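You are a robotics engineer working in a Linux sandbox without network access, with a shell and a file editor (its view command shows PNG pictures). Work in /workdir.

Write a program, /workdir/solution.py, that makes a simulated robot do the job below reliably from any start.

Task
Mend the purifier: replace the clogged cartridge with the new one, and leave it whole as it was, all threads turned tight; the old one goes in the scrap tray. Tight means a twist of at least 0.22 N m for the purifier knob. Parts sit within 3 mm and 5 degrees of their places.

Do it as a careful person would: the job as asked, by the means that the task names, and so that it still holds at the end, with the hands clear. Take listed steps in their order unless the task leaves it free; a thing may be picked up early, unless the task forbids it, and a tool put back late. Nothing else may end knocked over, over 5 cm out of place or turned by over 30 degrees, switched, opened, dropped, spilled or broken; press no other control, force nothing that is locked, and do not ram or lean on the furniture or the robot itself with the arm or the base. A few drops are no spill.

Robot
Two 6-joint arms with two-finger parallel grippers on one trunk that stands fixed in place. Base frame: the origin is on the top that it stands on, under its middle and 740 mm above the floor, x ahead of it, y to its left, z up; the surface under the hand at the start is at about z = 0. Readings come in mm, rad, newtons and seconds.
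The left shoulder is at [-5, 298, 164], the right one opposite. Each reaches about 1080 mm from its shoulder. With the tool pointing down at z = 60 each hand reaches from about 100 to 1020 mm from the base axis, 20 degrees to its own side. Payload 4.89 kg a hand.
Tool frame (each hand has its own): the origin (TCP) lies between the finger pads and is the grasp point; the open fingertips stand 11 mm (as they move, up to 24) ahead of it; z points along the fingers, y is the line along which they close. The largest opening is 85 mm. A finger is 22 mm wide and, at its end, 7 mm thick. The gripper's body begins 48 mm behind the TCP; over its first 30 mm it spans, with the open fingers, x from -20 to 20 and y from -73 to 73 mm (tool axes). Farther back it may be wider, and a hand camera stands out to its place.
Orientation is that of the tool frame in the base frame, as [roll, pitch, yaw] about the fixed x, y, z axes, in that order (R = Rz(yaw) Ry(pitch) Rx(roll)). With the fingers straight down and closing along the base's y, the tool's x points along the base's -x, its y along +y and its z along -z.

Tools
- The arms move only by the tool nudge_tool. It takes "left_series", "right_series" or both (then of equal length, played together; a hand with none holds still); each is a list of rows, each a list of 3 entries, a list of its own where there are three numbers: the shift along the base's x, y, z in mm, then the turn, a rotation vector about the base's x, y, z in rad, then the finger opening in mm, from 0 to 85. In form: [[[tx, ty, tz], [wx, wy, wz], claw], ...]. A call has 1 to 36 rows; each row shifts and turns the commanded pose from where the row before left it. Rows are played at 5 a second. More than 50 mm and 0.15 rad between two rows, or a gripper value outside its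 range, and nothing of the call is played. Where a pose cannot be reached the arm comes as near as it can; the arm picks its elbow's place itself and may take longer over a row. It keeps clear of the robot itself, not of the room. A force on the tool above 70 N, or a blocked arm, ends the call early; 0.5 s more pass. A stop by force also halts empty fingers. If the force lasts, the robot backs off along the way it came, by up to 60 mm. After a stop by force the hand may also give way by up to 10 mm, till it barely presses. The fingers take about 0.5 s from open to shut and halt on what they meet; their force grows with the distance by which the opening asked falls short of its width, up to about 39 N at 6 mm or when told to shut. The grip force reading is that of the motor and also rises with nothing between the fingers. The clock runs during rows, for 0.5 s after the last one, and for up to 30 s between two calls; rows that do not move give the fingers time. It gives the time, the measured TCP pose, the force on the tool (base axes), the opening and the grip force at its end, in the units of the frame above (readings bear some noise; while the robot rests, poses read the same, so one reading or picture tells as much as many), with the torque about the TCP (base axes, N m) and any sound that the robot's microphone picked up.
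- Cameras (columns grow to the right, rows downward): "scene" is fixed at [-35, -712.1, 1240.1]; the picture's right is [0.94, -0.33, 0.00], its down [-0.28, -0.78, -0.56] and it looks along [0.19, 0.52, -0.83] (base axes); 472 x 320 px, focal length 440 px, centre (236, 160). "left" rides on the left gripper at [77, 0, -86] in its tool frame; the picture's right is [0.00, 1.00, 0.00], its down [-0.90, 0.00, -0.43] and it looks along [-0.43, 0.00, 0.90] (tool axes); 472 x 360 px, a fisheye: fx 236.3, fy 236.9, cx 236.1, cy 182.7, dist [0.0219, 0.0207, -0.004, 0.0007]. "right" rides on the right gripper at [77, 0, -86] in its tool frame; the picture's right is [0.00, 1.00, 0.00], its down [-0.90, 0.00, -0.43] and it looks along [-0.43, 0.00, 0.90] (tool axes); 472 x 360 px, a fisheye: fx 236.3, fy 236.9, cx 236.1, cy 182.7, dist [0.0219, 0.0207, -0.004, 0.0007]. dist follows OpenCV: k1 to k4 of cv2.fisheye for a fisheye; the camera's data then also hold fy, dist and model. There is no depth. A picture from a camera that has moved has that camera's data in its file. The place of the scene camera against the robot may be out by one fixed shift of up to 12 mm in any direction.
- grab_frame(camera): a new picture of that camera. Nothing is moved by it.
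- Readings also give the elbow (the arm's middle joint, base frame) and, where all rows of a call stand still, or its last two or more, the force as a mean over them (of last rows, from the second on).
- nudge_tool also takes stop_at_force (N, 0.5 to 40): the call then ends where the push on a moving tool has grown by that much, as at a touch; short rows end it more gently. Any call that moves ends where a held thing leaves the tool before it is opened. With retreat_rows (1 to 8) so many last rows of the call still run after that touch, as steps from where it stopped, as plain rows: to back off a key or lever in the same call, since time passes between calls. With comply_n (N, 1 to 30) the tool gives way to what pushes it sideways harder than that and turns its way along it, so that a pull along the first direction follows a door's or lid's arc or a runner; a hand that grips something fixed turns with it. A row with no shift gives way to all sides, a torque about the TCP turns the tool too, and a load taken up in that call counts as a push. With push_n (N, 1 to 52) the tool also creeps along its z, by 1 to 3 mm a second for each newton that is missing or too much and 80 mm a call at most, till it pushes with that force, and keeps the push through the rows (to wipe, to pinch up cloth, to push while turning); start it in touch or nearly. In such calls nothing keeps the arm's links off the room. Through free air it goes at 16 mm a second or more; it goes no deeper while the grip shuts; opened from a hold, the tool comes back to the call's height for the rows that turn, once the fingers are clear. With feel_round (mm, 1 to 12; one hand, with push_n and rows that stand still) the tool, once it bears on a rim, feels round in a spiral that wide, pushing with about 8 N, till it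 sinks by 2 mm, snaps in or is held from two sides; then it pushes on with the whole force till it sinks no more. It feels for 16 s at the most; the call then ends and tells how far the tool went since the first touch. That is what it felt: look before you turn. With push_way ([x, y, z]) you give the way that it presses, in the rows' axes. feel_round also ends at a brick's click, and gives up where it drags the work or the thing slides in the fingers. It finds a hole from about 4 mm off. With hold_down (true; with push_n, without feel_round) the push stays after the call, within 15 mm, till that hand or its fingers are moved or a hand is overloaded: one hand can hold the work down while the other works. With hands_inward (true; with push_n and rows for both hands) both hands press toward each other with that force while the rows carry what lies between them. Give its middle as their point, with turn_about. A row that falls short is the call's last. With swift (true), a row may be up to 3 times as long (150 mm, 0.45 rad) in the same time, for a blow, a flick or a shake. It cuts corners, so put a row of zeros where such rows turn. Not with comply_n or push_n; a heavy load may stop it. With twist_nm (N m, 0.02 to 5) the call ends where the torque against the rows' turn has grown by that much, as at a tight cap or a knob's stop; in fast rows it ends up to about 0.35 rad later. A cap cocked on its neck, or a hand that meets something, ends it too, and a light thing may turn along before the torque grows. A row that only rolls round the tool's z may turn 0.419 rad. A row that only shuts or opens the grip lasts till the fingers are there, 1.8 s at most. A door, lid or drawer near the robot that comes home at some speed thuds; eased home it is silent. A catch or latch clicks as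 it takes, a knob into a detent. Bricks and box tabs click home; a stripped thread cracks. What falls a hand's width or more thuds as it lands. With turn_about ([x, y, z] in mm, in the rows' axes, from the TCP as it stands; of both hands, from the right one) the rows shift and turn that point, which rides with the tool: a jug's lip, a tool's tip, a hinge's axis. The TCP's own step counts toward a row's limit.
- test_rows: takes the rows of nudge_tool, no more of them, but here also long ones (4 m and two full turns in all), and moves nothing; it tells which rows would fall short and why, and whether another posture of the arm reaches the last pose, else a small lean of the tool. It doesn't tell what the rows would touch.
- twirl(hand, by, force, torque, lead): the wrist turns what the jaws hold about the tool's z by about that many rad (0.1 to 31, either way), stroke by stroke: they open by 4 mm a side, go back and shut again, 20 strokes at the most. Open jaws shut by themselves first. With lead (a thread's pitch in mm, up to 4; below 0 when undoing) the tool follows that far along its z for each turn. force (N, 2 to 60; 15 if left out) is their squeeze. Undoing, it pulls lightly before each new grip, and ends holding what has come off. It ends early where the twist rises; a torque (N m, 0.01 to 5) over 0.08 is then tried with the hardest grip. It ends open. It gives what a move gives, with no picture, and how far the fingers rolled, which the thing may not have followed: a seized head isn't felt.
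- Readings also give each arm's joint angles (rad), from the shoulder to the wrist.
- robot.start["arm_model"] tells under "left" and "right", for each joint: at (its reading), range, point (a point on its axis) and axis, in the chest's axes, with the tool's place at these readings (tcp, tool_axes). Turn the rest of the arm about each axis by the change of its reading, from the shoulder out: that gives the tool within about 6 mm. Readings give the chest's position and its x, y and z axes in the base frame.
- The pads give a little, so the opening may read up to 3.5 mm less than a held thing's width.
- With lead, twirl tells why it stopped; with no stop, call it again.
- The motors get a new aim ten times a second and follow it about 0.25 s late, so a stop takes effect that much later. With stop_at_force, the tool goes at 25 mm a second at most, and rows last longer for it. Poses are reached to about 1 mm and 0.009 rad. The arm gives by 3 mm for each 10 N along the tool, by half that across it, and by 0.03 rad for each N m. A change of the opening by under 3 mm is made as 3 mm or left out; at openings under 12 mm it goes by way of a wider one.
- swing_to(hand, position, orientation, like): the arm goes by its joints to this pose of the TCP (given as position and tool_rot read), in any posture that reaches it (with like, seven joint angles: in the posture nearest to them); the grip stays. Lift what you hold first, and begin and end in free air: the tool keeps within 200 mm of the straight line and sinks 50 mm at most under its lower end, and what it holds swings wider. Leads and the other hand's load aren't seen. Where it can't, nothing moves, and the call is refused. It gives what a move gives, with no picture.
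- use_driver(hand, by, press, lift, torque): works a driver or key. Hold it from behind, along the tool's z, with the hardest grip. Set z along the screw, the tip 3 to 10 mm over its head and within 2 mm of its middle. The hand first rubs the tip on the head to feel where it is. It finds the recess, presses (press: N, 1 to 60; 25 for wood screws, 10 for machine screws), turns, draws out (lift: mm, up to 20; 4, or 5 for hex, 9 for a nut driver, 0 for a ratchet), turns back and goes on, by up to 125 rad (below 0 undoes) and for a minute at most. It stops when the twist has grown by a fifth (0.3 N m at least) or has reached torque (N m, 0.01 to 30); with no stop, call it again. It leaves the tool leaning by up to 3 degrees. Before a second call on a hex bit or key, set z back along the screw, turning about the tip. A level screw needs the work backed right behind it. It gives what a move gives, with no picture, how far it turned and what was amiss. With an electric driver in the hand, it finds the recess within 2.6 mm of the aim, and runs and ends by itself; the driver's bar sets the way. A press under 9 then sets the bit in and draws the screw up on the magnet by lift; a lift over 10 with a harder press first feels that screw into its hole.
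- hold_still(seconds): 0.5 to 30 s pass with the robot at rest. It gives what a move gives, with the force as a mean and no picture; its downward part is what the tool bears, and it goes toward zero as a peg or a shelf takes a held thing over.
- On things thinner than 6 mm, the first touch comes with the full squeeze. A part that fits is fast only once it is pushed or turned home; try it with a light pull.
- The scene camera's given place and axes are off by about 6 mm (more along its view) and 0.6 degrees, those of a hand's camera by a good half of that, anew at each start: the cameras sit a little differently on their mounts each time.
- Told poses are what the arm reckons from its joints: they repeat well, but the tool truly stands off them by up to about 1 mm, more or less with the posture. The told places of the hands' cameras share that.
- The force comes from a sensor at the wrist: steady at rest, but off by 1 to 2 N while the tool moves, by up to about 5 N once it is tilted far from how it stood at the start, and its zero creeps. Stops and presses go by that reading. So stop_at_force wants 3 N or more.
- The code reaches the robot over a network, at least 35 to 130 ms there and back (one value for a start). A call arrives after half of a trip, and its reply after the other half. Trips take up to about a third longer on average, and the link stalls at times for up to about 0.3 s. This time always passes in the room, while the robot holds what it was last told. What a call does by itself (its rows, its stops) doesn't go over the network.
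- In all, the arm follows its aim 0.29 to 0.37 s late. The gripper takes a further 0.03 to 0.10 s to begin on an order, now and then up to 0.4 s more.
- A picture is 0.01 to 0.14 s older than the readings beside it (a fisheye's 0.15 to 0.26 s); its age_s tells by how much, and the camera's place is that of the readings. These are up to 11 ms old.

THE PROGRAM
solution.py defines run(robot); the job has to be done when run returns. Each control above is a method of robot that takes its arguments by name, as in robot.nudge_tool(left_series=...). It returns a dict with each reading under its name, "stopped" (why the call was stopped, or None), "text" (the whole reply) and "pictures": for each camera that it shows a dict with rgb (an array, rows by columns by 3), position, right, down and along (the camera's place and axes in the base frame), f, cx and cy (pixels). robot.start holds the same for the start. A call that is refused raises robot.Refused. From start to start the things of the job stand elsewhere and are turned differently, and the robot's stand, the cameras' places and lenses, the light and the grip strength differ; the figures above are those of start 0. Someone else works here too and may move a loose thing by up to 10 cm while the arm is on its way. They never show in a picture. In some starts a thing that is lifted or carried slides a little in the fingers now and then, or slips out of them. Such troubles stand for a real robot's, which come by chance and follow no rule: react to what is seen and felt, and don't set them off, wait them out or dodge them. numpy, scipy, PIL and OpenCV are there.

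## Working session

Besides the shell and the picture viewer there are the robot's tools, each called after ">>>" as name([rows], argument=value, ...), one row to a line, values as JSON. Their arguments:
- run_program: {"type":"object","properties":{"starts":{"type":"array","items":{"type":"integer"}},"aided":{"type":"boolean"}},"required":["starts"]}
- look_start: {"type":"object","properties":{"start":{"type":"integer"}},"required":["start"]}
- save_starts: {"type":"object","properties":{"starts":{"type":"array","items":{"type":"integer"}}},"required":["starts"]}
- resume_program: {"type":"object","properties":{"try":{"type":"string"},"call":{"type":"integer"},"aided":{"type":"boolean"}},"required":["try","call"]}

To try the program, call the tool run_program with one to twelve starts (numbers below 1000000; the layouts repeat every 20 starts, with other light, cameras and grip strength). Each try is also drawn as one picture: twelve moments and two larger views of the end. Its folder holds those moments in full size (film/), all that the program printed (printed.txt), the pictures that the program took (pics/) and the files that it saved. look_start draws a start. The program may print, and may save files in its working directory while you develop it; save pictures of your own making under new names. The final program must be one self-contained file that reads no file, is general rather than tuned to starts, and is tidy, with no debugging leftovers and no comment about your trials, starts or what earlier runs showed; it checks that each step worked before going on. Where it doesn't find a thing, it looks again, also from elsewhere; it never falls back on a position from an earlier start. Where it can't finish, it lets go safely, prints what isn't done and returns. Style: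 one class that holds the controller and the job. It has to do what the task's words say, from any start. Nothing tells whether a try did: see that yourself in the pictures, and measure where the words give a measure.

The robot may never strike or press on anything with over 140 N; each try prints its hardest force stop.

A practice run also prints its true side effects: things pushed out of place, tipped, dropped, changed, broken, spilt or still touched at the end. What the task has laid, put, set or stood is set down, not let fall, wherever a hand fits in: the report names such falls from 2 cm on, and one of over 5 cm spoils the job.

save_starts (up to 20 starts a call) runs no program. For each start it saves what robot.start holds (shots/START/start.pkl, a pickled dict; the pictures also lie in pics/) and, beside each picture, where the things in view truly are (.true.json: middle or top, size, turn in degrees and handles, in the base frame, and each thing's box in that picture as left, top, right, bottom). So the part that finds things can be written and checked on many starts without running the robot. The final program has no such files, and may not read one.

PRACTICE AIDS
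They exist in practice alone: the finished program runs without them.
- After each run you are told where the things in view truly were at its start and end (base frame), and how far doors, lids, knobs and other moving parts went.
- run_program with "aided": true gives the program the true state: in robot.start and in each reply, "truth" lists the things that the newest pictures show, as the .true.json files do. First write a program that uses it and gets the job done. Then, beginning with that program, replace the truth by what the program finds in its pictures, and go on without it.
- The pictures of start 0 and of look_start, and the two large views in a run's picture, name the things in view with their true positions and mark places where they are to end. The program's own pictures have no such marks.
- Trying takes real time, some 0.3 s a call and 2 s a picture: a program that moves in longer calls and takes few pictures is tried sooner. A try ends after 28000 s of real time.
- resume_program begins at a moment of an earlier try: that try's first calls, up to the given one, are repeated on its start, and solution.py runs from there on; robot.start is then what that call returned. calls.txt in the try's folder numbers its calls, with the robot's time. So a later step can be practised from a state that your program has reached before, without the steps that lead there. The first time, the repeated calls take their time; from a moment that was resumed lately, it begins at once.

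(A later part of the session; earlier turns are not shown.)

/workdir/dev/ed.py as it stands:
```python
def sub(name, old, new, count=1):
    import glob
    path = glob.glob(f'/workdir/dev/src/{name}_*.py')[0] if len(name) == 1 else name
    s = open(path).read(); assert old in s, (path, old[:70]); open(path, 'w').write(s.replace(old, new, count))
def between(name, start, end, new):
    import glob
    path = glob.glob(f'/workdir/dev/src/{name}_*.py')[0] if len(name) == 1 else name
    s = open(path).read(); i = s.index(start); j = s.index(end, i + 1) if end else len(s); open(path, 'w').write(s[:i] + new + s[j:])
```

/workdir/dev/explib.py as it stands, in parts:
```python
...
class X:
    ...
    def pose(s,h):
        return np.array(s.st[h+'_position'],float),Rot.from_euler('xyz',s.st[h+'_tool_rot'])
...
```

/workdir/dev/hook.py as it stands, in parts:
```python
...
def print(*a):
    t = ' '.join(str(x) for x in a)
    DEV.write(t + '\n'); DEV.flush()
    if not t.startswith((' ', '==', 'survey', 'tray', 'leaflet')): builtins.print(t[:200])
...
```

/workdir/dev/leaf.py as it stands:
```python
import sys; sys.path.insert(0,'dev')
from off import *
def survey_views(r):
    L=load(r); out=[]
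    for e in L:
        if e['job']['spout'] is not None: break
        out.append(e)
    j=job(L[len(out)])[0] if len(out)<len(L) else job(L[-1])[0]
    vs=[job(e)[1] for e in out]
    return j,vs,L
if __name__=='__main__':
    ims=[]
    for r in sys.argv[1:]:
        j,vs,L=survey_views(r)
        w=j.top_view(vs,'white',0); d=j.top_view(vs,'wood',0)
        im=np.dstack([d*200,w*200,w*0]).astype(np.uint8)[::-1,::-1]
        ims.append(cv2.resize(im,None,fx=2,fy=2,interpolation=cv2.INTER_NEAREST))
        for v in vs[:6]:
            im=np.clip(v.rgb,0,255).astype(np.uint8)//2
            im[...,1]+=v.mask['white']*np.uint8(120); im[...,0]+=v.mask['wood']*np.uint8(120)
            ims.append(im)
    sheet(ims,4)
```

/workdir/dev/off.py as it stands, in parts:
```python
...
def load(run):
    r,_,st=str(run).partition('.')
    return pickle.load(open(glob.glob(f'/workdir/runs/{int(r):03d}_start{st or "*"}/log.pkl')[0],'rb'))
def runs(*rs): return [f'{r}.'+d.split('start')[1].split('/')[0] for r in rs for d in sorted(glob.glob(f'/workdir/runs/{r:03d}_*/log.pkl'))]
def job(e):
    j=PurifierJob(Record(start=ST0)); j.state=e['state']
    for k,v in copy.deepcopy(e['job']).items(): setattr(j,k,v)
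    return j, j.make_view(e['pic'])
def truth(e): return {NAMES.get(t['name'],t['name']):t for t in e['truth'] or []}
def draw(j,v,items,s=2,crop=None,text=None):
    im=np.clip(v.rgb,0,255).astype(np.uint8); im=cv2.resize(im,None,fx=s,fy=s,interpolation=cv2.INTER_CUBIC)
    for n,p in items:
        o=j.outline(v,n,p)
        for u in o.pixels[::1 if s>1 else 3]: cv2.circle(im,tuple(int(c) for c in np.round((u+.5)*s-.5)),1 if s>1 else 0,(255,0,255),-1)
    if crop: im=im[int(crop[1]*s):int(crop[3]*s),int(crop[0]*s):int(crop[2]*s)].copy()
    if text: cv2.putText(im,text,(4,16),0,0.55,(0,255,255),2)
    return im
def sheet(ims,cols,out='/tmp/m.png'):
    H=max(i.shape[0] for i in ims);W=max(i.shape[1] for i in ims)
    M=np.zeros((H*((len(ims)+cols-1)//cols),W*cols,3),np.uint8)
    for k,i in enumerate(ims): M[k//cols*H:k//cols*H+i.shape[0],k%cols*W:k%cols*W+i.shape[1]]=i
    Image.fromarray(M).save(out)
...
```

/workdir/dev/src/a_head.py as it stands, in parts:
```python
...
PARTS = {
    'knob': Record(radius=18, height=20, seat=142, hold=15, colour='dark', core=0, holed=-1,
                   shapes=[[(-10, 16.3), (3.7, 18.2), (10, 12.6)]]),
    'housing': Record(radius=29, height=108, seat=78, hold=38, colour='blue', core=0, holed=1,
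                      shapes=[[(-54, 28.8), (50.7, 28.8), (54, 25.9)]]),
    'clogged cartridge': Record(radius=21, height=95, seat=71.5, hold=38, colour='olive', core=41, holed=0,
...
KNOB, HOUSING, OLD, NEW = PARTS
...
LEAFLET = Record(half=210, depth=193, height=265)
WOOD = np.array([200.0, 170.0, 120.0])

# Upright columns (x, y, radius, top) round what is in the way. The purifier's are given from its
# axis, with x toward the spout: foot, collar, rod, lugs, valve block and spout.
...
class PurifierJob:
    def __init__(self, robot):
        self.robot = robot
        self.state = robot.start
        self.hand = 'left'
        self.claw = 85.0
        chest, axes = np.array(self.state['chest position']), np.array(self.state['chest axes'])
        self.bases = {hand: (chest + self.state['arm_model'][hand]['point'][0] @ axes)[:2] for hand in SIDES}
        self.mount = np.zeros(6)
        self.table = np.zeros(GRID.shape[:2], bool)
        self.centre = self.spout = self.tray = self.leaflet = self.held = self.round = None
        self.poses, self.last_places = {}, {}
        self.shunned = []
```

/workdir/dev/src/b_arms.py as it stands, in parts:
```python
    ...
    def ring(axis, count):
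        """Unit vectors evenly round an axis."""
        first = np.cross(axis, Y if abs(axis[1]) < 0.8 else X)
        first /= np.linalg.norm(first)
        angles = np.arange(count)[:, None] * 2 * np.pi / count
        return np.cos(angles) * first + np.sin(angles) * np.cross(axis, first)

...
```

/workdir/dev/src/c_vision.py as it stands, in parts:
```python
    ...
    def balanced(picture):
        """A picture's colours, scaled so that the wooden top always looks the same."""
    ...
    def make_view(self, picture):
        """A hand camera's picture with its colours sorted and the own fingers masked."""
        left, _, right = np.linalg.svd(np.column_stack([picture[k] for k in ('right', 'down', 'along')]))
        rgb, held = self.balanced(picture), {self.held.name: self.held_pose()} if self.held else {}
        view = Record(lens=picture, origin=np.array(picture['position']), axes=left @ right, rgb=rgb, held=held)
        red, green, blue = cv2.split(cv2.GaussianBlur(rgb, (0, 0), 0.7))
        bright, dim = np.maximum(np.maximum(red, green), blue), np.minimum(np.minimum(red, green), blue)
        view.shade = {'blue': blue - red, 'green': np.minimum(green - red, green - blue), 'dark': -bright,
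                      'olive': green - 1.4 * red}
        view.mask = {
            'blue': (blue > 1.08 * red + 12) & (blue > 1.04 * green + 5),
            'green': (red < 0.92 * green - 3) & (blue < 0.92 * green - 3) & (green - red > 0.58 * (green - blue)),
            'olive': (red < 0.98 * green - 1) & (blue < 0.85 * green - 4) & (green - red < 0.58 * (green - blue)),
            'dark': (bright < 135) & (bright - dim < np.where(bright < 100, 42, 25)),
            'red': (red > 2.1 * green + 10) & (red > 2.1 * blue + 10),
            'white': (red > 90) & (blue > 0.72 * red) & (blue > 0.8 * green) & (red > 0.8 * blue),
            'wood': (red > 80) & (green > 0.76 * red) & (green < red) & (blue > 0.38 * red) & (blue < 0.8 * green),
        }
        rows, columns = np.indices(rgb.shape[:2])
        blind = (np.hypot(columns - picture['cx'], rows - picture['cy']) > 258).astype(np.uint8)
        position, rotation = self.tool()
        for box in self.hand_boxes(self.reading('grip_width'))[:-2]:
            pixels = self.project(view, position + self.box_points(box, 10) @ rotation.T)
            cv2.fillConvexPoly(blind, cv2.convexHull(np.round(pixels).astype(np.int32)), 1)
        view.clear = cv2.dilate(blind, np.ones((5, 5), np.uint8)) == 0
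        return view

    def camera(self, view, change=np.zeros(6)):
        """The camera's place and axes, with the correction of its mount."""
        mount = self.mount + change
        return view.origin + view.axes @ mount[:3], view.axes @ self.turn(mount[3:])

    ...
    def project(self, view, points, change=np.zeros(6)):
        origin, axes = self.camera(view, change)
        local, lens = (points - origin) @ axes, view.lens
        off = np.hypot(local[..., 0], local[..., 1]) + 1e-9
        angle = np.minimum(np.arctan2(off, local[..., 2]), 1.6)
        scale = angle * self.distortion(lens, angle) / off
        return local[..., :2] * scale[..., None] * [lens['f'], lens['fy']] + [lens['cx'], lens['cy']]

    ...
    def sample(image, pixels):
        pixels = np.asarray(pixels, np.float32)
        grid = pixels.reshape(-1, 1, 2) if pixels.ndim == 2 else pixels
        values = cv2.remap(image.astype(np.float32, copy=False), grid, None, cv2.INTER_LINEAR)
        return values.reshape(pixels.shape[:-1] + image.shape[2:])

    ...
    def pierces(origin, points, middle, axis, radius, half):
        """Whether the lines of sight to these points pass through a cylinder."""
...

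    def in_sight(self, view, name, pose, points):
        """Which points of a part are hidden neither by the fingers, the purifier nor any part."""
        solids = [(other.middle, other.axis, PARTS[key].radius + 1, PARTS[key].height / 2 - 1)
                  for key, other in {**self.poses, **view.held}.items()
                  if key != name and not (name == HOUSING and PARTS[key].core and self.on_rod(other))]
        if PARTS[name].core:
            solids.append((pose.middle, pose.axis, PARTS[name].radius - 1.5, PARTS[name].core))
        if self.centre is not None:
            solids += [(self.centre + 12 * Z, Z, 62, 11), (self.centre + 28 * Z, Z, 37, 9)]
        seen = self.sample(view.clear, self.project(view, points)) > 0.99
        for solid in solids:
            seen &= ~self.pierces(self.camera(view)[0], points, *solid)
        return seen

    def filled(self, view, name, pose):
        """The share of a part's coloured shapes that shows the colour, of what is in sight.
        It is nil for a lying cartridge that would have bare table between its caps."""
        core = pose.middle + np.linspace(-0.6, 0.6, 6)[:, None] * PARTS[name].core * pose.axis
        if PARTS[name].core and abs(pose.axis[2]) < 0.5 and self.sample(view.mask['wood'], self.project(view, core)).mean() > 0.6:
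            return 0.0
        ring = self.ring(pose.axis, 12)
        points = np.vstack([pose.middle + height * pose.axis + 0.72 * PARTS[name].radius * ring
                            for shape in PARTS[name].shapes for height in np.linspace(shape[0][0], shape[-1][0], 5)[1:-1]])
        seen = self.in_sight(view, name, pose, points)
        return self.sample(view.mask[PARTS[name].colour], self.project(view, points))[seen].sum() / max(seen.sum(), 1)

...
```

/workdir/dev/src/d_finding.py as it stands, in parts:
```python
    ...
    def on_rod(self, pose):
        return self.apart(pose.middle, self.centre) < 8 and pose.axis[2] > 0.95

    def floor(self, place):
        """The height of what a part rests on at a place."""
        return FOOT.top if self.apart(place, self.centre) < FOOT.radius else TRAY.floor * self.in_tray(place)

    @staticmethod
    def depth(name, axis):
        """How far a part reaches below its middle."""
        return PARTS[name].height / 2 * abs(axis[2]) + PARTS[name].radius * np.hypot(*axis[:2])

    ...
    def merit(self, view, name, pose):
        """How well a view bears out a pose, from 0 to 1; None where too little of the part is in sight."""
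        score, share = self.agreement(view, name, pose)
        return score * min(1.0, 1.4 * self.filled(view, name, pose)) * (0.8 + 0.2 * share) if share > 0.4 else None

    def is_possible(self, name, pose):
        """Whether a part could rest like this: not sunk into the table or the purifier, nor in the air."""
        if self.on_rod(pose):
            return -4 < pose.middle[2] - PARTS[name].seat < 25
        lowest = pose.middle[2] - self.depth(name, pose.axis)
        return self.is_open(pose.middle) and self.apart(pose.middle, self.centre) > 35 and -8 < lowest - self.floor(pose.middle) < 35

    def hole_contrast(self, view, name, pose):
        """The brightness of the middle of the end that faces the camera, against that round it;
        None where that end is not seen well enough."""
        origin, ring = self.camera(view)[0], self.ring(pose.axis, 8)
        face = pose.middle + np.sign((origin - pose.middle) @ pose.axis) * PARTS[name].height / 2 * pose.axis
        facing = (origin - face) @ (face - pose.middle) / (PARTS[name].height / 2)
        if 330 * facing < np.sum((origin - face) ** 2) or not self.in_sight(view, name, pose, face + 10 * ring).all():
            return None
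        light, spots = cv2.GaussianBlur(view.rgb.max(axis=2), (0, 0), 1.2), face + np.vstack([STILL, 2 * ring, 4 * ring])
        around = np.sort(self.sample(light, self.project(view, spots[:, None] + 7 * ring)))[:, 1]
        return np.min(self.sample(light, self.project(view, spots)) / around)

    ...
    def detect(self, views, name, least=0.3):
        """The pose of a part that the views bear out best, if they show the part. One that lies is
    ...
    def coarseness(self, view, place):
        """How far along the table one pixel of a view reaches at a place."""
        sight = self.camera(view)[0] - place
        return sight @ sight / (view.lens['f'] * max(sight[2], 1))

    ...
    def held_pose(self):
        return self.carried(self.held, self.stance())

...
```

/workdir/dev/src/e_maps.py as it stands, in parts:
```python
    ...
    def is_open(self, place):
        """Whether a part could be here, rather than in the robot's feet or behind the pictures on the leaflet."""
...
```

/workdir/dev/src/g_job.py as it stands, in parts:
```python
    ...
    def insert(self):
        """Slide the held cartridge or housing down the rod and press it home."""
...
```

```bash
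cd /workdir; cat dev/evald.py; cat dev/ed.py; nproc; ls runs | wc -l; cut -c1-200 runs/021_start33/dev.txt | sed -n 25,110p
```

```text
"""detect every part without a prior in each logged picture, against the truth"""
import sys; sys.path.insert(0,'/workdir/dev')
from off import *
import time
from multiprocessing import Pool
def one(run):
    out=[]
    for i,e in enumerate(load(run)):
        j,v=job(e); T=truth(e)
        if j.centre is None or j.spout is None: continue
        for n in PARTS:
            if j.held and j.held.name==n: continue
            if n in (OLD,NEW) and HOUSING in j.poses and j.on_rod(j.poses[HOUSING]) and n in j.poses and j.on_rod(j.poses[n]): continue
            t0=time.time(); p=j.detect([v],n); dt=time.time()-t0
            t=T.get(n); tm=None
            if t and t['tilt']<3:
                tp=j.refine([v],n,Record(middle=np.array(t['centre'],float),axis=Z)); tm=j.merit(v,n,tp)
                if np.linalg.norm(tp.middle-t['centre'])>8: tm=-1
            err=np.linalg.norm(p.middle-t['centre']) if p and t else None
            out.append((run,i,n,p,p and j.merit(v,n,p),err,tm,t,dt))
    return out
if __name__=='__main__':
    R=sum(Pool(2).map(one,runs(*eval(sys.argv[1]))),[])
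    for n in PARTS:
        r=[x for x in R if x[2]==n]
        good=[x for x in r if x[5] is not None and x[5]<8]; bad=[x for x in r if x[3] and x not in good] if False else [x for x in r if x[3] and not (x[5] is not None and x[5]<8)]
        miss=[x for x in r if not x[3] and x[6] is not None]
        print(n,'good',len(good),'merit pct',np.percentile([x[4] for x in good],[0,2,10,50]) if good else '', 'err pct',np.percentile([x[5] for x in good],[50,90,100]) if good else '','false',len(bad),'missed',len(miss),'max s',max(x[8] for x in r))
        for x in bad[:10]: print('   FALSE',x[0],x[1],x[3].middle,x[3].axis,'m %.2f'%x[4],'true',x[7] and (x[7]['centre'],x[7]['tilt']),x[6])
        for x in miss[:10]: print('   MISS',x[0],x[1],x[7]['centre'],'true merit %.2f'%x[6])
def sub(name, old, new, count=1):
    import glob
    path = glob.glob(f'/workdir/dev/src/{name}_*.py')[0] if len(name) == 1 else name
    s = open(path).read(); assert old in s, (path, old[:70]); open(path, 'w').write(s.replace(old, new, count))
def between(name, start, end, new):
    import glob
    path = glob.glob(f'/workdir/dev/src/{name}_*.py')[0] if len(name) == 1 else name
    s = open(path).read(); i = s.index(start); j = s.index(end, i + 1) if end else len(s); open(path, 'w').write(s[:i] + new + s[j:])
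2
74
   #66 look 16 t291 at [ 284.7 -131.3  182.2   -1.    -0. ] w 85.2
     NEWPOSE knob [150.6 -84.3  10. ] ax [   0    0 -100] agr 0.99/1.00 fill 1.00 hole 0.05
     seen housing [ 284.7 -130.6   78. ] ax [  0   0 100] agr 0.82/0.75 fill 0.89
   #67 t295 nudge_tool {'stop_at_force': 7} [ 284.6 -130.6  115.9] F [-0.3, 1.1, 0.8] T 0.0 w 85.2  | 
   #73 look 18 t301 at [ 284.4 -129.9  245.5   -1.     0. ] w 57.1
     HELD [-0.2 -0.  38.3] housing [ 284.5 -130.   207.2] ax [  1  -1 100] agr 0.74/0.72 fill 1.00
   release housing [368.  -7.  92.] [-0.96, -0.01] axis [ 0. -0.  1.]
   #77 look 19 t306 at [368.   -7.4 130.3  -1.   -0. ] w 57.1
     HELD [-0.4 -0.  38.7] housing [368.6  -8.3  91.6] ax [  0   0 100] agr 0.70/0.72 fill 1.00
   #78 t309 nudge_tool {'stop_at_force': 4} [367.3  -7.2  93. ] F [-0.5, 0.2, 0.9] T -0.01 w 57.1  | stopped in row 15 (left hand): touch
   #82 look 20 t313 at [367.2  -6.9 162.8  -1.   -0. ] w 78.4
     seen housing [367.5  -9.   54. ] ax [  0   0 100] agr 0.81/1.00 fill 0.84 hole 0.26
== STEP scrap t 312.9
   grip clogged cartridge ([283.0, -128.0, 108.0], [-0.96, -0.3], 69.2) tests 7 cpu 0.1
   #93 look 21 t318 at [ 283.1 -128.9  173.2   -1.    -0.3] w 69.2
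     seen clogged cartridge [ 284.1 -129.5   71.6] ax [  0   0 100] agr 0.93/0.50 fill 0.92
   #94 t322 nudge_tool {'stop_at_force': 7} [ 282.3 -127.5  108.5] F [-1.5, 0.3, -0.2] T 0.05 w 69.2  | 
FORCED DROP clogged cartridge at [ 282.  -125.6  191.2]
Setback: the clogged cartridge slipped from the fingers.
   #106 look 23 t336 at [ 282.1 -125.8  339.9   -1.     0. ] w 60.4
     NEWPOSE clogged cartridge [ 284.7 -130.3   71.3] ax [  0   0 100] agr 0.92/0.50 fill 1.00
   grip clogged cartridge ([283.0, -128.0, 108.0], [-0.96, -0.3], 69.2) tests 7 cpu 0.1
   #117 look 24 t341 at [ 282.2 -127.6  173.3   -1.    -0.3] w 69.2
     seen clogged cartridge [ 284.2 -129.2   72.5] ax [  0   0 100] agr 0.93/0.50 fill 0.92
   #118 t345 nudge_tool {'stop_at_force': 7} [ 282.9 -127.1  108.5] F [-1.3, 0.2, -0.2] T 0.03 w 69.2  | 
   #127 look 26 t353 at [ 281.9 -126.1  238.5   -1.    -0.3] w 41.1
     HELD [ 6.9 -0.  35.8] clogged cartridge [ 284.2 -129.4  202.3] ax [ -1   2 100] agr 0.74/0.61 fill 1.00
   release clogged cartridge [203. 238.  88.] [-2.53, -0.28] axis [-0.  0.  1.]
   #129 t358 nudge_tool {} [220.9 151.8 140.5] F [-0.4, -0.3, -0.6] T -0.01 w 0.0  | stopped in row 21 (left hand): the held thing left the tool
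Setback: the clogged cartridge slipped from the fingers.
   #134 look 27 t368 at [220.5 328.8 339.    0.3   0. ] w 60.0
     NEWPOSE clogged cartridge [195.   16.4  20.2] ax [-40 -91  -1] agr 0.64/0.80 fill 0.71
   grip clogged cartridge ([200.0, 27.0, 30.0], [1.16, 0.3], 69.2) tests 7 cpu 0.5
   #145 look 28 t376 at [199.6  27.5 140.7   1.2   0.3] w 69.2
     seen clogged cartridge [194.6  18.5  20.8] ax [-41 -91   0] agr 0.92/0.59 fill 0.96
   #146 t381 nudge_tool {'stop_at_force': 7} [199.8  28.3  30.8] F [-1.0, 0.7, -0.3] T 0.04 w 69.2  | 
   #153 look 30 t386 at [202.8  36.7  67.    1.2   0.3] w 40.0
     HELD [ 8.8  0.  11. ] clogged cartridge [198.1  26.   59.1] ax [-40 -92   1] agr 0.92/0.32 fill 1.00
   release clogged cartridge [219. -17.  29.] [-0.96, 0.29] axis [-0.6  0.8  0. ]
   #157 look 31 t393 at [218.5 -16.6  67.9  -1.    0.3] w 40.0
     HELD [ 7.3 -0.  10.6] clogged cartridge [212.7  -8.4  59.8] ax [-58  82  -1] agr 0.69/0.31 fill 1.00
   #158 t396 nudge_tool {'stop_at_force': 4} [219.  -17.7  31. ] F [0.7, 0.7, 0.2] T 0.03 w 40.0  | stopped in row 15 (left hand): touch
   #162 look 32 t400 at [219.  -17.4 101.   -1.    0.3] w 62.1
     seen clogged cartridge [215.7  -7.6  21.3] ax [-58  81  -1] agr 0.92/0.60 fill 0.98
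   grip clogged cartridge ([216.0, -8.0, 31.0], [-0.95, 0.0], 69.2) tests 6 cpu 0.5
   #172 look 33 t405 at [216.   -8.1 140.4  -1.    0. ] w 70.0
     seen clogged cartridge [216.2  -8.5  21.6] ax [-58  81   2] agr 0.80/0.80 fill 0.94
   #173 t410 nudge_tool {'stop_at_force': 7} [215.9  -9.5  31.2] F [-0.2, 0.1, 0.3] T 0.01 w 70.0  | 
   #181 look 35 t416 at [215.5  -7.8  56.3  -1.    0. ] w 40.8
     HELD [ 0.3 -0.   7.8] clogged cartridge [215.3  -7.5  48.5] ax [-58  81   2] agr 0.59/0.62 fill 1.00
   release clogged cartridge [212.  -8.  29.] [-0.96, -0.02] axis [-0.6  0.8  0. ]
   #185 look 36 t419 at [212.5  -8.   67.   -1.   -0. ] w 40.8
     HELD [ 0.1 -0.   7.9] clogged cartridge [212.5  -8.   59.1] ax [-57  82   0] agr 0.56/0.62 fill 0.95
   #186 t422 nudge_tool {'stop_at_force': 4} [212.4  -8.4  31.5] F [-0.6, 1.1, 0.0] T -0.01 w 40.8  | stopped in row 14 (left hand): touch
   #190 look 37 t426 at [212.6  -8.2 101.8  -0.9  -0. ] w 61.5
     NEWPOSE clogged cartridge [206.5 -13.6  22.9] ax [-58  81   2] agr 0.77/0.80 fill 0.96
   grip clogged cartridge ([206.0, -13.0, 33.0], [-0.95, 0.0], 69.2) tests 7 cpu 0.5
   #201 look 38 t430 at [206.2 -12.3 140.5  -0.9  -0. ] w 69.5
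     seen clogged cartridge [206.2 -13.6  22.3] ax [-58  81   3] agr 0.76/0.80 fill 0.97
   #202 t436 nudge_tool {'stop_at_force': 7} [206.3 -13.9  32.4] F [-0.2, 0.3, 0.0] T 0.0 w 69.5  | 
   #211 look 40 t443 at [205.2 -11.9  57.4  -0.9  -0. ] w 40.5
     HELD [-1.3 -0.   9.7] clogged cartridge [206.  -13.   47.7] ax [-59  81   2] agr 0.59/0.64 fill 1.00
   release clogged cartridge [211.  -7.  31.] [-0.96, -0.02] axis [-0.6  0.8 -0. ]
   #215 look 41 t445 at [211.4  -7.5  69.1  -1.   -0. ] w 40.5
     HELD [-1.1 -0.  10.1] clogged cartridge [212.2  -8.6  59.1] ax [-57  82   0] agr 0.67/0.65 fill 0.98
   #216 t449 nudge_tool {'stop_at_force': 4} [211.3  -6.5  32.7] F [-0.7, 0.6, -1.0] T -0.01 w 40.5  | stopped in row 15 (left hand): touch
   #220 look 42 t452 at [211.3  -6.3 103.5  -1.   -0. ] w 62.1
     seen clogged cartridge [211.7  -8.5  22.8] ax [-58  82   2] agr 0.75/0.80 fill 0.99
   grip clogged cartridge ([211.0, -8.0, 33.0], [-0.96, 0.0], 69.2) tests 7 cpu 0.5
   #231 look 43 t457 at [211.2  -7.8 140.   -1.    0. ] w 69.2
     seen clogged cartridge [212.   -8.8  21.7] ax [-58  82   3] agr 0.77/0.80 fill 0.95
   #232 t462 nudge_tool {'stop_at_force': 7} [211.5  -8.2  31.7] F [-0.3, 0.8, 0.5] T -0.01 w 69.2  | 
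   #239 look 45 t468 at [210.5  -7.2  56.6  -1.    0. ] w 39.6
     HELD [-0.8 -0.   9. ] clogged cartridge [211.   -7.9  47.6] ax [-58  81   2] agr 0.68/0.63 fill 1.00
   release clogged cartridge [211.  -7.  30.] [-0.96, -0.02] axis [-0.6  0.8  0. ]
   #243 look 46 t470 at [212.   -8.   68.2  -1.   -0. ] w 39.6
     HELD [-0.9 -0.   9.4] clogged cartridge [212.6  -8.9  58.8] ax [-57  82   0] agr 0.47/0.64 fill 1.00
   #244 t474 nudge_tool {'stop_at_force': 4} [211.1  -7.1  32.5] F [-0.6, 1.2, -0.4] T 0.01 w 39.6  | stopped in row 15 (left hand): touch
   #248 look 47 t477 at [210.7  -6.7 103.1  -1.   -0. ] w 61.5
     seen clogged cartridge [213.1  -8.1  22.3] ax [-58  81   2] agr 0.70/0.80 fill 0.94
   grip clogged cartridge ([213.0, -8.0, 32.0], [-0.95, 0.0], 69.2) tests 7 cpu 0.5
   #259 look 48 t482 at [213.   -7.3 139.3  -1.   -0. ] w 69.5
     seen clogged cartridge [213.2  -8.4  22. ] ax [-58  81   3] agr 0.79/0.80 fill 0.92
   #260 t487 nudge_tool {'stop_at_force': 7} [213.4  -8.9  31.5] F [-0.8, 0.5, 0.2] T 0.0 w 69.5  | 
   #267 look 50 t492 at [211.8  -6.6  56.9  -1.   -0. ] w 40.0
     HELD [-1.  -0.   9.2] clogged cartridge [212.4  -7.4  47.7] ax [-58  81   2] agr 0.70/0.63 fill 1.00
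```

```bash
cd /workdir; cp -r dev/src dev/src_v2; time python3 dev/evald.py '[21]' > /tmp/before.txt; cut -c1-170 /tmp/before.txt
```

```text
knob good 231 merit pct [0.49 0.67 0.78 0.91] err pct [1.4  2.81 7.91] false 123 missed 6 max s 1.3481886386871338
   FALSE 21.22 49 [300.02 -64.78  17.3 ] [-0.76  0.65  0.03] m 0.60 true ([132.0, -179.0, 10.0], 0) None
   FALSE 21.22 54 [-244.88  -73.49   18.04] [-0.06 -1.    0.01] m 0.62 true ([132.0, -179.0, 10.0], 0) None
   FALSE 21.28 38 [ 142.14 -138.4    17.96] [ 0.88 -0.47 -0.01] m 0.53 true ([143.0, -152.0, 10.0], 0) None
   FALSE 21.29 15 [343.85  -5.92  17.  ] [-0.12  0.98 -0.17] m 0.77 true ([-1709.0, -664.0, -723.0], 88) None
   FALSE 21.29 17 [ 150.91 -226.88   18.11] [-0.99 -0.16 -0.  ] m 0.57 true ([-1709.0, -664.0, -723.0], 88) None
   FALSE 21.29 18 [343.52  -6.33  12.88] [-0.07  0.99 -0.12] m 0.56 true ([-1709.0, -664.0, -723.0], 88) None
   FALSE 21.29 20 [ 144.77 -220.36   18.08] [-0.32  0.95  0.01] m 0.56 true ([-1709.0, -664.0, -723.0], 88) None
   FALSE 21.29 25 [ 144.49 -220.31   18.09] [-0.48  0.88  0.01] m 0.52 true ([-1709.0, -664.0, -723.0], 88) None
   FALSE 21.29 27 [385.09 111.25  18.11] [ 0.47  0.88 -0.  ] m 0.52 true ([-1709.0, -664.0, -723.0], 88) None
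   FALSE 21.29 31 [345.93  -7.66  11.36] [ 0.23 -0.96  0.13] m 0.64 true ([-1709.0, -664.0, -723.0], 88) None
   MISS 21.28 26 [143.0, -152.0, 10.0] true merit 0.71
   MISS 21.34 28 [77.0, 39.0, 10.0] true merit 0.87
   MISS 21.34 30 [77.0, 39.0, 10.0] true merit 0.67
   MISS 21.34 31 [77.0, 39.0, 10.0] true merit 0.77
   MISS 21.34 32 [77.0, 39.0, 10.0] true merit 0.59
   MISS 21.34 50 [77.0, 39.0, 10.0] true merit 0.27
housing good 246 merit pct [0.3  0.44 0.7  0.83] err pct [1.47 3.38 7.63] false 34 missed 0 max s 0.5710930824279785
   FALSE 21.28 30 [384.27 -34.09  28.89] [-0.38  0.92 -0.04] m 0.52 true ([376.0, -13.0, 54.0], 0) 0.6911815913187134
   FALSE 21.29 67 [300.33  24.98  78.  ] [0. 0. 1.] m 0.33 true ([285.0, -31.0, 78.0], 0) None
   FALSE 21.30 50 [ 186.65 -120.68   63.99] [-0.01  0.95 -0.3 ] m 0.71 true ([186.0, -80.0, 78.0], 0) None
   FALSE 21.30 55 [149.39 -95.93  59.09] [ 0.89  0.38 -0.25] m 0.50 true ([186.0, -80.0, 78.0], 0) None
   FALSE 21.32 38 [378.39 -70.29  40.6 ] [0.98 0.09 0.2 ] m 0.75 true ([285.0, -79.0, 78.0], 0) None
   FALSE 21.33 15 [ 285.04 -130.96   77.45] [0. 0. 1.] m 0.88 true None None
   FALSE 21.33 16 [ 284.82 -130.68   77.9 ] [0. 0. 1.] m 0.78 true None None
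   FALSE 21.33 17 [ 284.88 -130.84   78.15] [0. 0. 1.] m 0.64 true None None
   FALSE 21.33 20 [367.53  -8.95  54.  ] [0. 0. 1.] m 0.82 true None None
   FALSE 21.33 21 [367.52  -7.93  54.  ] [0. 0. 1.] m 0.84 true None None
clogged cartridge good 91 merit pct [0.46 0.52 0.6  0.73] err pct [1.78 2.98 7.09] false 32 missed 7 max s 0.22092199325561523
   FALSE 21.22 26 [ 273.75 -231.73   21.09] [-0.12  0.99 -0.  ] m 0.53 true ([235.0, -80.0, 72.0], 0) None
   FALSE 21.22 28 [234.1  -78.55  91.32] [0. 0. 1.] m 0.49 true ([235.0, -80.0, 72.0], 0) -1
   FALSE 21.29 49 [238.75 342.53  52.48] [ 0.55 -0.01  0.83] m 0.85 true ([264.0, 343.0, 52.0], 0) 0.6132288912932078
   FALSE 21.33 21 [ 284.13 -129.52   71.64] [0. 0. 1.] m 0.84 true None None
   FALSE 21.33 22 [ 283.88 -129.29   71.83] [0. 0. 1.] m 0.72 true None None
   FALSE 21.33 23 [ 284.73 -130.27   71.28] [0. 0. 1.] m 0.82 true None None
   FALSE 21.33 24 [ 284.34 -129.5    72.16] [0. 0. 1.] m 0.84 true None None
   FALSE 21.33 25 [ 284.13 -129.11   71.5 ] [0. 0. 1.] m 0.73 true None None
   FALSE 21.33 27 [194.96  16.38  20.22] [0.4  0.91 0.01] m 0.61 true None None
   FALSE 21.33 28 [194.59  18.32  21.32] [-0.41 -0.91  0.01] m 0.84 true None None
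   MISS 21.22 54 [300.0, 279.0, 52.0] true merit 0.63
   MISS 21.29 50 [264.0, 343.0, 52.0] true merit 0.64
   MISS 21.29 59 [264.0, 343.0, 52.0] true merit 0.64
   MISS 21.37 55 [123.0, 264.0, 52.0] true merit 0.46
   MISS 21.37 59 [123.0, 264.0, 52.0] true merit 0.36
   MISS 21.38 35 [281.0, 207.0, 52.0] true merit -1.00
   MISS 21.38 39 [281.0, 207.0, 52.0] true merit -1.00
new cartridge good 115 merit pct [0.45 0.48 0.63 0.76] err pct [1.94 3.2  7.23] false 20 missed 4 max s 0.23114824295043945
   FALSE 21.32 25 [ 237.71 -293.13   47.5 ] [0. 0. 1.] m 0.78 true ([234.0, -283.0, 48.0], 0) -1
   FALSE 21.33 15 [ 219.16 -254.12   47.5 ] [0. 0. 1.] m 0.68 true None None
   FALSE 21.33 16 [ 218.55 -254.04   47.5 ] [0. 0. 1.] m 0.68 true None None
   FALSE 21.33 18 [ 219.04 -254.3    47.5 ] [0. 0. 1.] m 0.76 true None None
   FALSE 21.33 19 [ 218.38 -255.     47.5 ] [0. 0. 1.] m 0.79 true None None
   FALSE 21.33 20 [ 218.55 -255.01   47.5 ] [0. 0. 1.] m 0.77 true None None
   FALSE 21.33 21 [ 218.69 -253.95   47.5 ] [0. 0. 1.] m 0.78 true None None
   FALSE 21.33 22 [ 218.74 -255.84   47.5 ] [0. 0. 1.] m 0.57 true None None
   FALSE 21.33 23 [ 218.9 -254.1   47.5] [0. 0. 1.] m 0.76 true None None
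   FALSE 21.33 24 [ 218.78 -254.83   47.5 ] [0. 0. 1.] m 0.77 true None None
   MISS 21.32 19 [234.0, -283.0, 48.0] true merit 0.55
   MISS 21.35 14 [283.0, -180.0, 48.0] true merit 0.47
   MISS 21.35 19 [283.0, -180.0, 48.0] true merit 0.56
   MISS 21.35 21 [283.0, -180.0, 48.0] true merit 0.59
real	4m4.696s
user	6m53.353s
sys	0m1.429s
```

```bash
cd /workdir; python3 - <<'E'
import sys; sys.path.insert(0,'dev')
from off import *
L=load('21.33')
for i in (0,5,13,15,20): print(i,L[i]['truth'])
E
cat > dev/falses.py <<'E'
"""cache detections of one part over runs, and show the false ones"""
import sys; sys.path.insert(0,'/workdir/dev')
from off import *
from multiprocessing import Pool
N=PARTS and list(PARTS)[int(sys.argv[2])]
def one(run):
    out=[]
    for i,e in enumerate(load(run)):
        j,v=job(e); T=truth(e)
        if j.centre is None or j.spout is None or (j.held and j.held.name==N) or not T: continue
        if j.held: continue
        j.poses.pop(N,None)
        p=j.detect([v],N); t=T.get(N)
        if p and j.coarseness(v,p.middle)>3.5: p=None
        ok=bool(p and t and np.linalg.norm(p.middle-t['centre'])<12)
        if p:
            c=j.project(v,p.middle); x0,y0=[int(np.clip(a-40,0,m-80)) for a,m in zip(c,(472,360))]
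            out.append((run,i,ok,j.merit(v,N,p),p,draw(j,v,[(N,p)],3,(x0,y0,x0+80,y0+80),f'{run}:{i} {j.merit(v,N,p):.2f}')))
    return out
if __name__=='__main__':
    R=sum(Pool(2).map(one,runs(*eval(sys.argv[1]))),[])
    bad=[x for x in R if not x[2]]
    print('good',len(R)-len(bad),'false',len(bad))
    pickle.dump(R,open('/tmp/falses.pkl','wb'))
    if bad: sheet([x[5] for x in bad[:48]],8)
E
time python3 dev/falses.py '[21]' 0
```

```text
0 [{'name': 'new cartridge', 'centre': [219.0, -254.0, 48.0], 'size': [42.0, 42.0, 95.0], 'yaw': 116.0, 'tilt': 0, 'foot_top_z': [0.0, 95.0]}, {'name': 'purifier housing', 'centre': [285.0, -130.0, 78.0], 'size': [58.0, 58.0, 108.0], 'yaw': -90.0, 'tilt': 0, 'foot_top_z': [24.0, 132.0]}, {'name': 'purifier knob', 'centre': [285.0, -130.0, 142.0], 'size': [36.0, 36.0, 20.0], 'yaw': -90.0, 'tilt': 0, 'foot_top_z': [132.0, 152.0]}, {'name': 'scrap tray', 'top': [201.0, 235.0, 4.0], 'size': [140.0, 120.0], 'yaw': 61.0}]
5 [{'name': 'new cartridge', 'centre': [219.0, -254.0, 48.0], 'size': [42.0, 42.0, 95.0], 'yaw': 116.0, 'tilt': 0, 'foot_top_z': [0.0, 95.0]}, {'name': 'purifier housing', 'centre': [285.0, -130.0, 78.0], 'size': [58.0, 58.0, 108.0], 'yaw': -90.0, 'tilt': 0, 'foot_top_z': [24.0, 132.0]}, {'name': 'purifier knob', 'centre': [285.0, -130.0, 142.0], 'size': [36.0, 36.0, 20.0], 'yaw': -90.0, 'tilt': 0, 'foot_top_z': [132.0, 152.0]}, {'name': 'scrap tray', 'top': [201.0, 235.0, 4.0], 'size': [140.0, 120.0], 'yaw': 61.0}, {'name': 'scrap tray', 'centre': [201.0, 235.0, 15.0], 'size': [150.0, 130.0, 30.0], 'yaw': -119.0, 'tilt': 0, 'foot_top_z': [0.0, 30.0]}]
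13 [{'name': 'new cartridge', 'centre': [219.0, -254.0, 48.0], 'size': [42.0, 42.0, 95.0], 'yaw': 116.0, 'tilt': 0, 'foot_top_z': [0.0, 95.0]}, {'name': 'purifier housing', 'centre': [285.0, -130.0, 78.0], 'size': [58.0, 58.0, 108.0], 'yaw': -90.0, 'tilt': 0, 'foot_top_z': [24.0, 132.0]}, {'name': 'purifier knob', 'centre': [285.0, -130.0, 142.0], 'size': [36.0, 36.0, 20.0], 'yaw': -90.0, 'tilt': 0, 'foot_top_z': [132.0, 152.0]}, {'name': 'scrap tray', 'top': [201.0, 235.0, 4.0], 'size': [140.0, 120.0], 'yaw': 61.0}, {'name': 'purifier leaflet', 'centre': [577.0, 60.0, 133.0], 'size': [420.0, 193.0, 265.0], 'yaw': -99.0, 'tilt': 0, 'foot_top_z': [0.0, 265.0]}, {'name': 'scrap tray', 'centre': [201.0, 235.0, 15.0], 'size': [150.0, 130.0, 30.0], 'yaw': -119.0, 'tilt': 0, 'foot_top_z': [0.0, 30.0]}]
15 []
20 []
good 183 false 23
real	1m33.497s
user	3m1.406s
sys	0m0.384s
```

View /tmp/m.png

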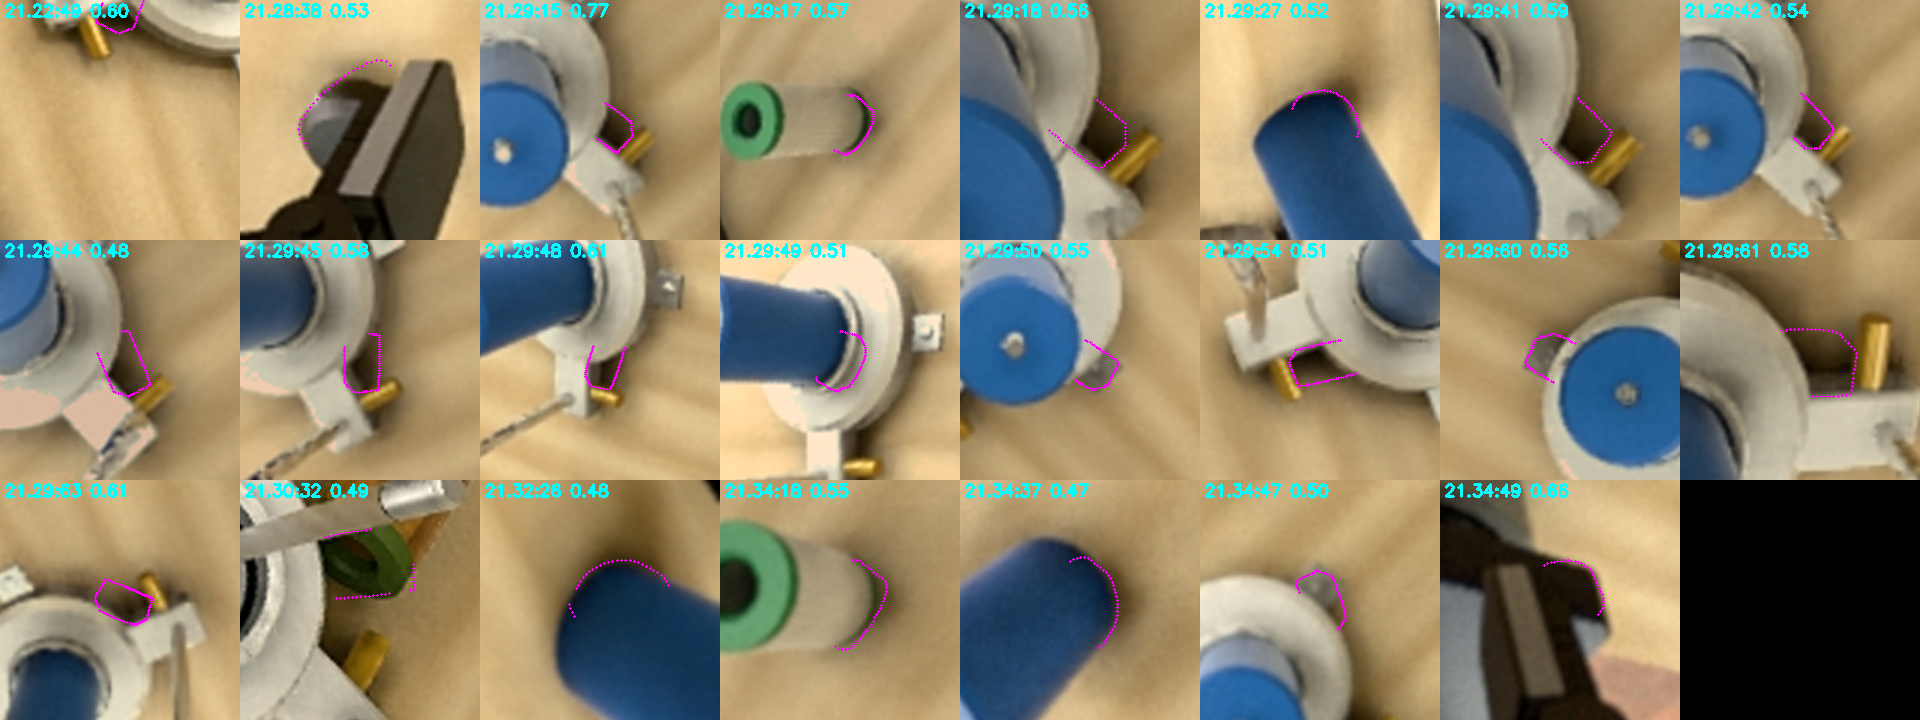

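```bash
cd /workdir; python3 - <<'E'
import sys; sys.path.insert(0,'dev')
from ed import *
between('c','    @staticmethod\n    def balanced','        red, green, blue = cv2.split(cv2.GaussianBlur','''    def balanced(self, view):
        """A picture's colours, scaled so that the wooden top always looks the same. The camera's cast
        is taken once, from the strip of table in front of the robot; its exposure changes all the time."""
        rgb = view.lens['rgb'].astype(np.float32)
        if self.cast is None:
            strip = self.sample(rgb, self.project(view, STRIP))
            strip = strip[(strip.min(axis=1) > 30) & (strip.max(axis=1) < 250)]
            self.cast = np.float32(WOOD / WOOD[1] / np.median(strip / strip[:, 1:2], axis=0))
        glare = rgb[..., 0] >= 250
        red, green, blue = cv2.split(rgb * self.cast)
        red[glare] = np.maximum(red, WOOD[0] / WOOD[1] * green)[glare]
        wood = (blue < 0.8 * green) & (red > 1.06 * green) & (green > 0.7 * red) & (green > 60)
        if wood.mean() > 0.02:
            self.exposure = float(WOOD[1] / np.median(green[wood]))
        return self.exposure * cv2.merge([red, green, blue])

    def make_view(self, picture):
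        """A hand camera's picture with its colours sorted and the own fingers masked."""
        left, _, right = np.linalg.svd(np.column_stack([picture[k] for k in ('right', 'down', 'along')]))
        held = {self.held.name: self.held_pose()} if self.held else {}
        view = Record(lens=picture, origin=np.array(picture['position']), axes=left @ right, held=held)
        rgb = view.rgb = self.balanced(view)
''')
sub('a',"WOOD = np.array([200.0, 170.0, 120.0])\n","WOOD = np.array([200.0, 170.0, 120.0])\nSTRIP = np.array(list(product(range(100, 360, 10), range(-400, 400, 10), [0])))\n")
sub('a',"        self.mount = np.zeros(6)\n","        self.mount, self.cast, self.exposure = np.zeros(6), None, 1.0\n")
between('c','    def in_sight','    def filled','''    def solids(self, name, poses):
        """The purifier's foot and the parts other than this one, as cylinders (middle, axis, radius, half length)."""
        solids = [(other.middle, other.axis, PARTS[key].radius + 1, PARTS[key].height / 2 - 1)
                  for key, other in poses.items()
                  if key != name and not (name == HOUSING and PARTS[key].core and self.on_rod(other))]
        if self.centre is not None:
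            solids += [(self.centre + 12 * Z, Z, 62, 11), (self.centre + 28 * Z, Z, 37, 9)]
        return solids

    def in_sight(self, view, name, pose, points):
        """Which points of a part are hidden neither by the fingers, the purifier nor any part."""
        solids = self.solids(name, {**self.poses, **view.held})
        if PARTS[name].core:
            solids.append((pose.middle, pose.axis, PARTS[name].radius - 1.5, PARTS[name].core))
        seen = self.sample(view.clear, self.project(view, points)) > 0.99
        for solid in solids:
            seen &= ~self.pierces(self.camera(view)[0], points, *solid)
        return seen

''')
between('d','    def is_possible','    def hole_contrast','''    def is_possible(self, name, pose):
        """Whether a part could rest like this: not sunk into the table or another thing, nor in the air."""
        part = PARTS[name]
        if self.on_rod(pose):
            return -4 < pose.middle[2] - part.seat < 25
        inner = np.vstack([pose.middle + (part.radius - 6) * self.ring(pose.axis, 8) + end * (part.height / 2 - 5) * pose.axis
                           for end in (-1, 0, 1)])
        overlaps = any(self.pierces(pose.middle, inner, *solid).any() for solid in self.solids(name, self.poses))
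        gap = pose.middle[2] - self.depth(name, pose.axis) - self.floor(pose.middle)
        return self.is_open(pose.middle) and not overlaps and -8 < gap < 35

''')
# offline helper: carry the cast through a run
s=open('dev/off.py').read()
s=s.replace('''    return pickle.load(open(glob.glob(f'/workdir/runs/{int(r):03d}_start{st or "*"}/log.pkl')[0],'rb'))''','''    L=pickle.load(open(glob.glob(f'/workdir/runs/{int(r):03d}_start{st or "*"}/log.pkl')[0],'rb'))
    cast=job(L[0])[0].cast
    for e in L: e['job']['cast']=cast
    return L''')
open('dev/off.py','w').write(s)
s=open('dev/evald.py').read()
s=s.replace("if j.centre is None or j.spout is None: continue","if j.centre is None or j.spout is None or not T or j.held: continue")
s=s.replace("err=np.linalg.norm","if p and j.coarseness(v,p.middle)>3.5: continue\n            err=np.linalg.norm")
open('dev/evald.py','w').write(s)
E
time python3 dev/evald.py '[21]' | cut -c1-170; python3 dev/leaf.py 21.37
```

```text
knob good 180 merit pct [0.46 0.65 0.75 0.91] err pct [1.35 2.68 7.8 ] false 9 missed 6 max s 1.175886869430542
   FALSE 21.22 49 [303.64 -64.55  18.23] [0.9  0.41 0.17] m 0.54 true ([132.0, -179.0, 10.0], 0) None
   FALSE 21.28 38 [ 142.15 -138.17   18.01] [ 0.88 -0.47 -0.01] m 0.52 true ([143.0, -152.0, 10.0], 0) None
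   FALSE 21.29 45 [349.13   0.28  19.85] [-0.73 -0.65  0.22] m 0.45 true ([-1709.0, -664.0, -723.0], 88) None
   FALSE 21.29 50 [282.49  18.43  40.51] [-0.94 -0.31 -0.09] m 0.50 true ([-1709.0, -664.0, -723.0], 88) None
   FALSE 21.29 60 [287.36  18.62  41.1 ] [-0.99 -0.05 -0.11] m 0.48 true ([-1709.0, -664.0, -723.0], 88) None
   FALSE 21.30 52 [273.44  35.56  10.  ] [0. 0. 1.] m 0.61 true ([269.0, 38.0, 17.0], 88) None
   FALSE 21.34 49 [-21.31 -91.45  10.  ] [0. 0. 1.] m 0.69 true ([77.0, 39.0, 10.0], 0) 0.8477159738540649
   FALSE 21.37 56 [326.79  41.84  10.  ] [0. 0. 1.] m 0.81 true ([318.0, 45.0, 17.0], 88) None
   FALSE 21.38 57 [ 198.76 -241.29   10.  ] [0. 0. 1.] m 0.76 true ([204.0, -245.0, 17.0], 88) None
   MISS 21.28 26 [143.0, -152.0, 10.0] true merit 0.00
   MISS 21.32 26 [148.0, -124.0, 10.0] true merit -1.00
   MISS 21.34 15 [77.0, 39.0, 10.0] true merit 0.95
   MISS 21.34 28 [77.0, 39.0, 10.0] true merit 0.87
   MISS 21.34 32 [77.0, 39.0, 10.0] true merit 0.61
   MISS 21.34 50 [77.0, 39.0, 10.0] true merit 0.33
housing good 197 merit pct [0.51 0.6  0.7  0.83] err pct [1.45 2.84 4.86] false 2 missed 0 max s 0.4850482940673828
   FALSE 21.35 22 [360.15  91.71  29.1 ] [-0.56 -0.83 -0.01] m 0.53 true ([371.0, 112.0, 29.0], 90) None
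   FALSE 21.36 16 [283.65 -28.82  89.27] [0. 0. 1.] m 0.81 true ([285.0, -30.0, 78.0], 0) None
clogged cartridge good 79 merit pct [0.51 0.56 0.63 0.72] err pct [1.78 2.96 7.66] false 2 missed 4 max s 0.21361565589904785
   FALSE 21.22 28 [227.83 -75.45 103.66] [ 0.07 -0.03  1.  ] m 0.59 true ([235.0, -80.0, 72.0], 0) -1
   FALSE 21.29 49 [237.84 341.4   52.06] [0.57 0.02 0.82] m 0.84 true ([264.0, 343.0, 52.0], 0) 0.5926609799265862
   MISS 21.22 54 [300.0, 279.0, 52.0] true merit 0.63
   MISS 21.29 50 [264.0, 343.0, 52.0] true merit 0.64
   MISS 21.29 59 [264.0, 343.0, 52.0] true merit 0.63
   MISS 21.37 55 [123.0, 264.0, 52.0] true merit 0.44
new cartridge good 81 merit pct [0.54 0.55 0.64 0.76] err pct [1.86 3.05 6.46] false 1 missed 10 max s 0.21001815795898438
   FALSE 21.38 38 [ 248.89 -239.33   19.93] [-0.81  0.59  0.  ] m 0.82 true ([177.0, -188.0, 21.0], 90) None
   MISS 21.28 26 [186.0, -401.0, 48.0] true merit 0.27
   MISS 21.29 18 [137.0, -231.0, 48.0] true merit 0.84
   MISS 21.29 23 [137.0, -231.0, 48.0] true merit 0.86
   MISS 21.29 24 [137.0, -231.0, 48.0] true merit 0.72
   MISS 21.29 28 [137.0, -231.0, 48.0] true merit 0.80
   MISS 21.29 29 [137.0, -231.0, 48.0] true merit 0.62
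   MISS 21.34 23 [283.0, -309.0, 48.0] true merit 0.67
   MISS 21.34 33 [283.0, -309.0, 48.0] true merit 0.78
   MISS 21.34 34 [283.0, -309.0, 48.0] true merit 0.74
   MISS 21.35 21 [283.0, -180.0, 48.0] true merit 0.60
real	2m9.656s
user	4m13.775s
sys	0m0.806s
```

```bash
cd /workdir; python3 - <<'E'
import sys; sys.path.insert(0,'dev')
from off import *
ims=[]
for r,i in [('21.28',26),('21.34',15),('21.34',28),('21.34',32),('21.34',49),('21.38',38),('21.29',49),('21.29',50)]:
    e=load(r)[i]; j,v=job(e)
    im=np.clip(v.rgb,0,255).astype(np.uint8)
    cv2.drawContours(im,cv2.findContours((v.mask['dark']&v.clear).astype(np.uint8),cv2.RETR_LIST,cv2.CHAIN_APPROX_NONE)[0],-1,(255,255,0),1)
    cv2.putText(im,f'{r}:{i} exp {j.exposure:.2f}',(4,16),0,0.55,(0,255,255),2)
    ims.append(im)
sheet(ims,4)
E
```

```text
(no output)
```

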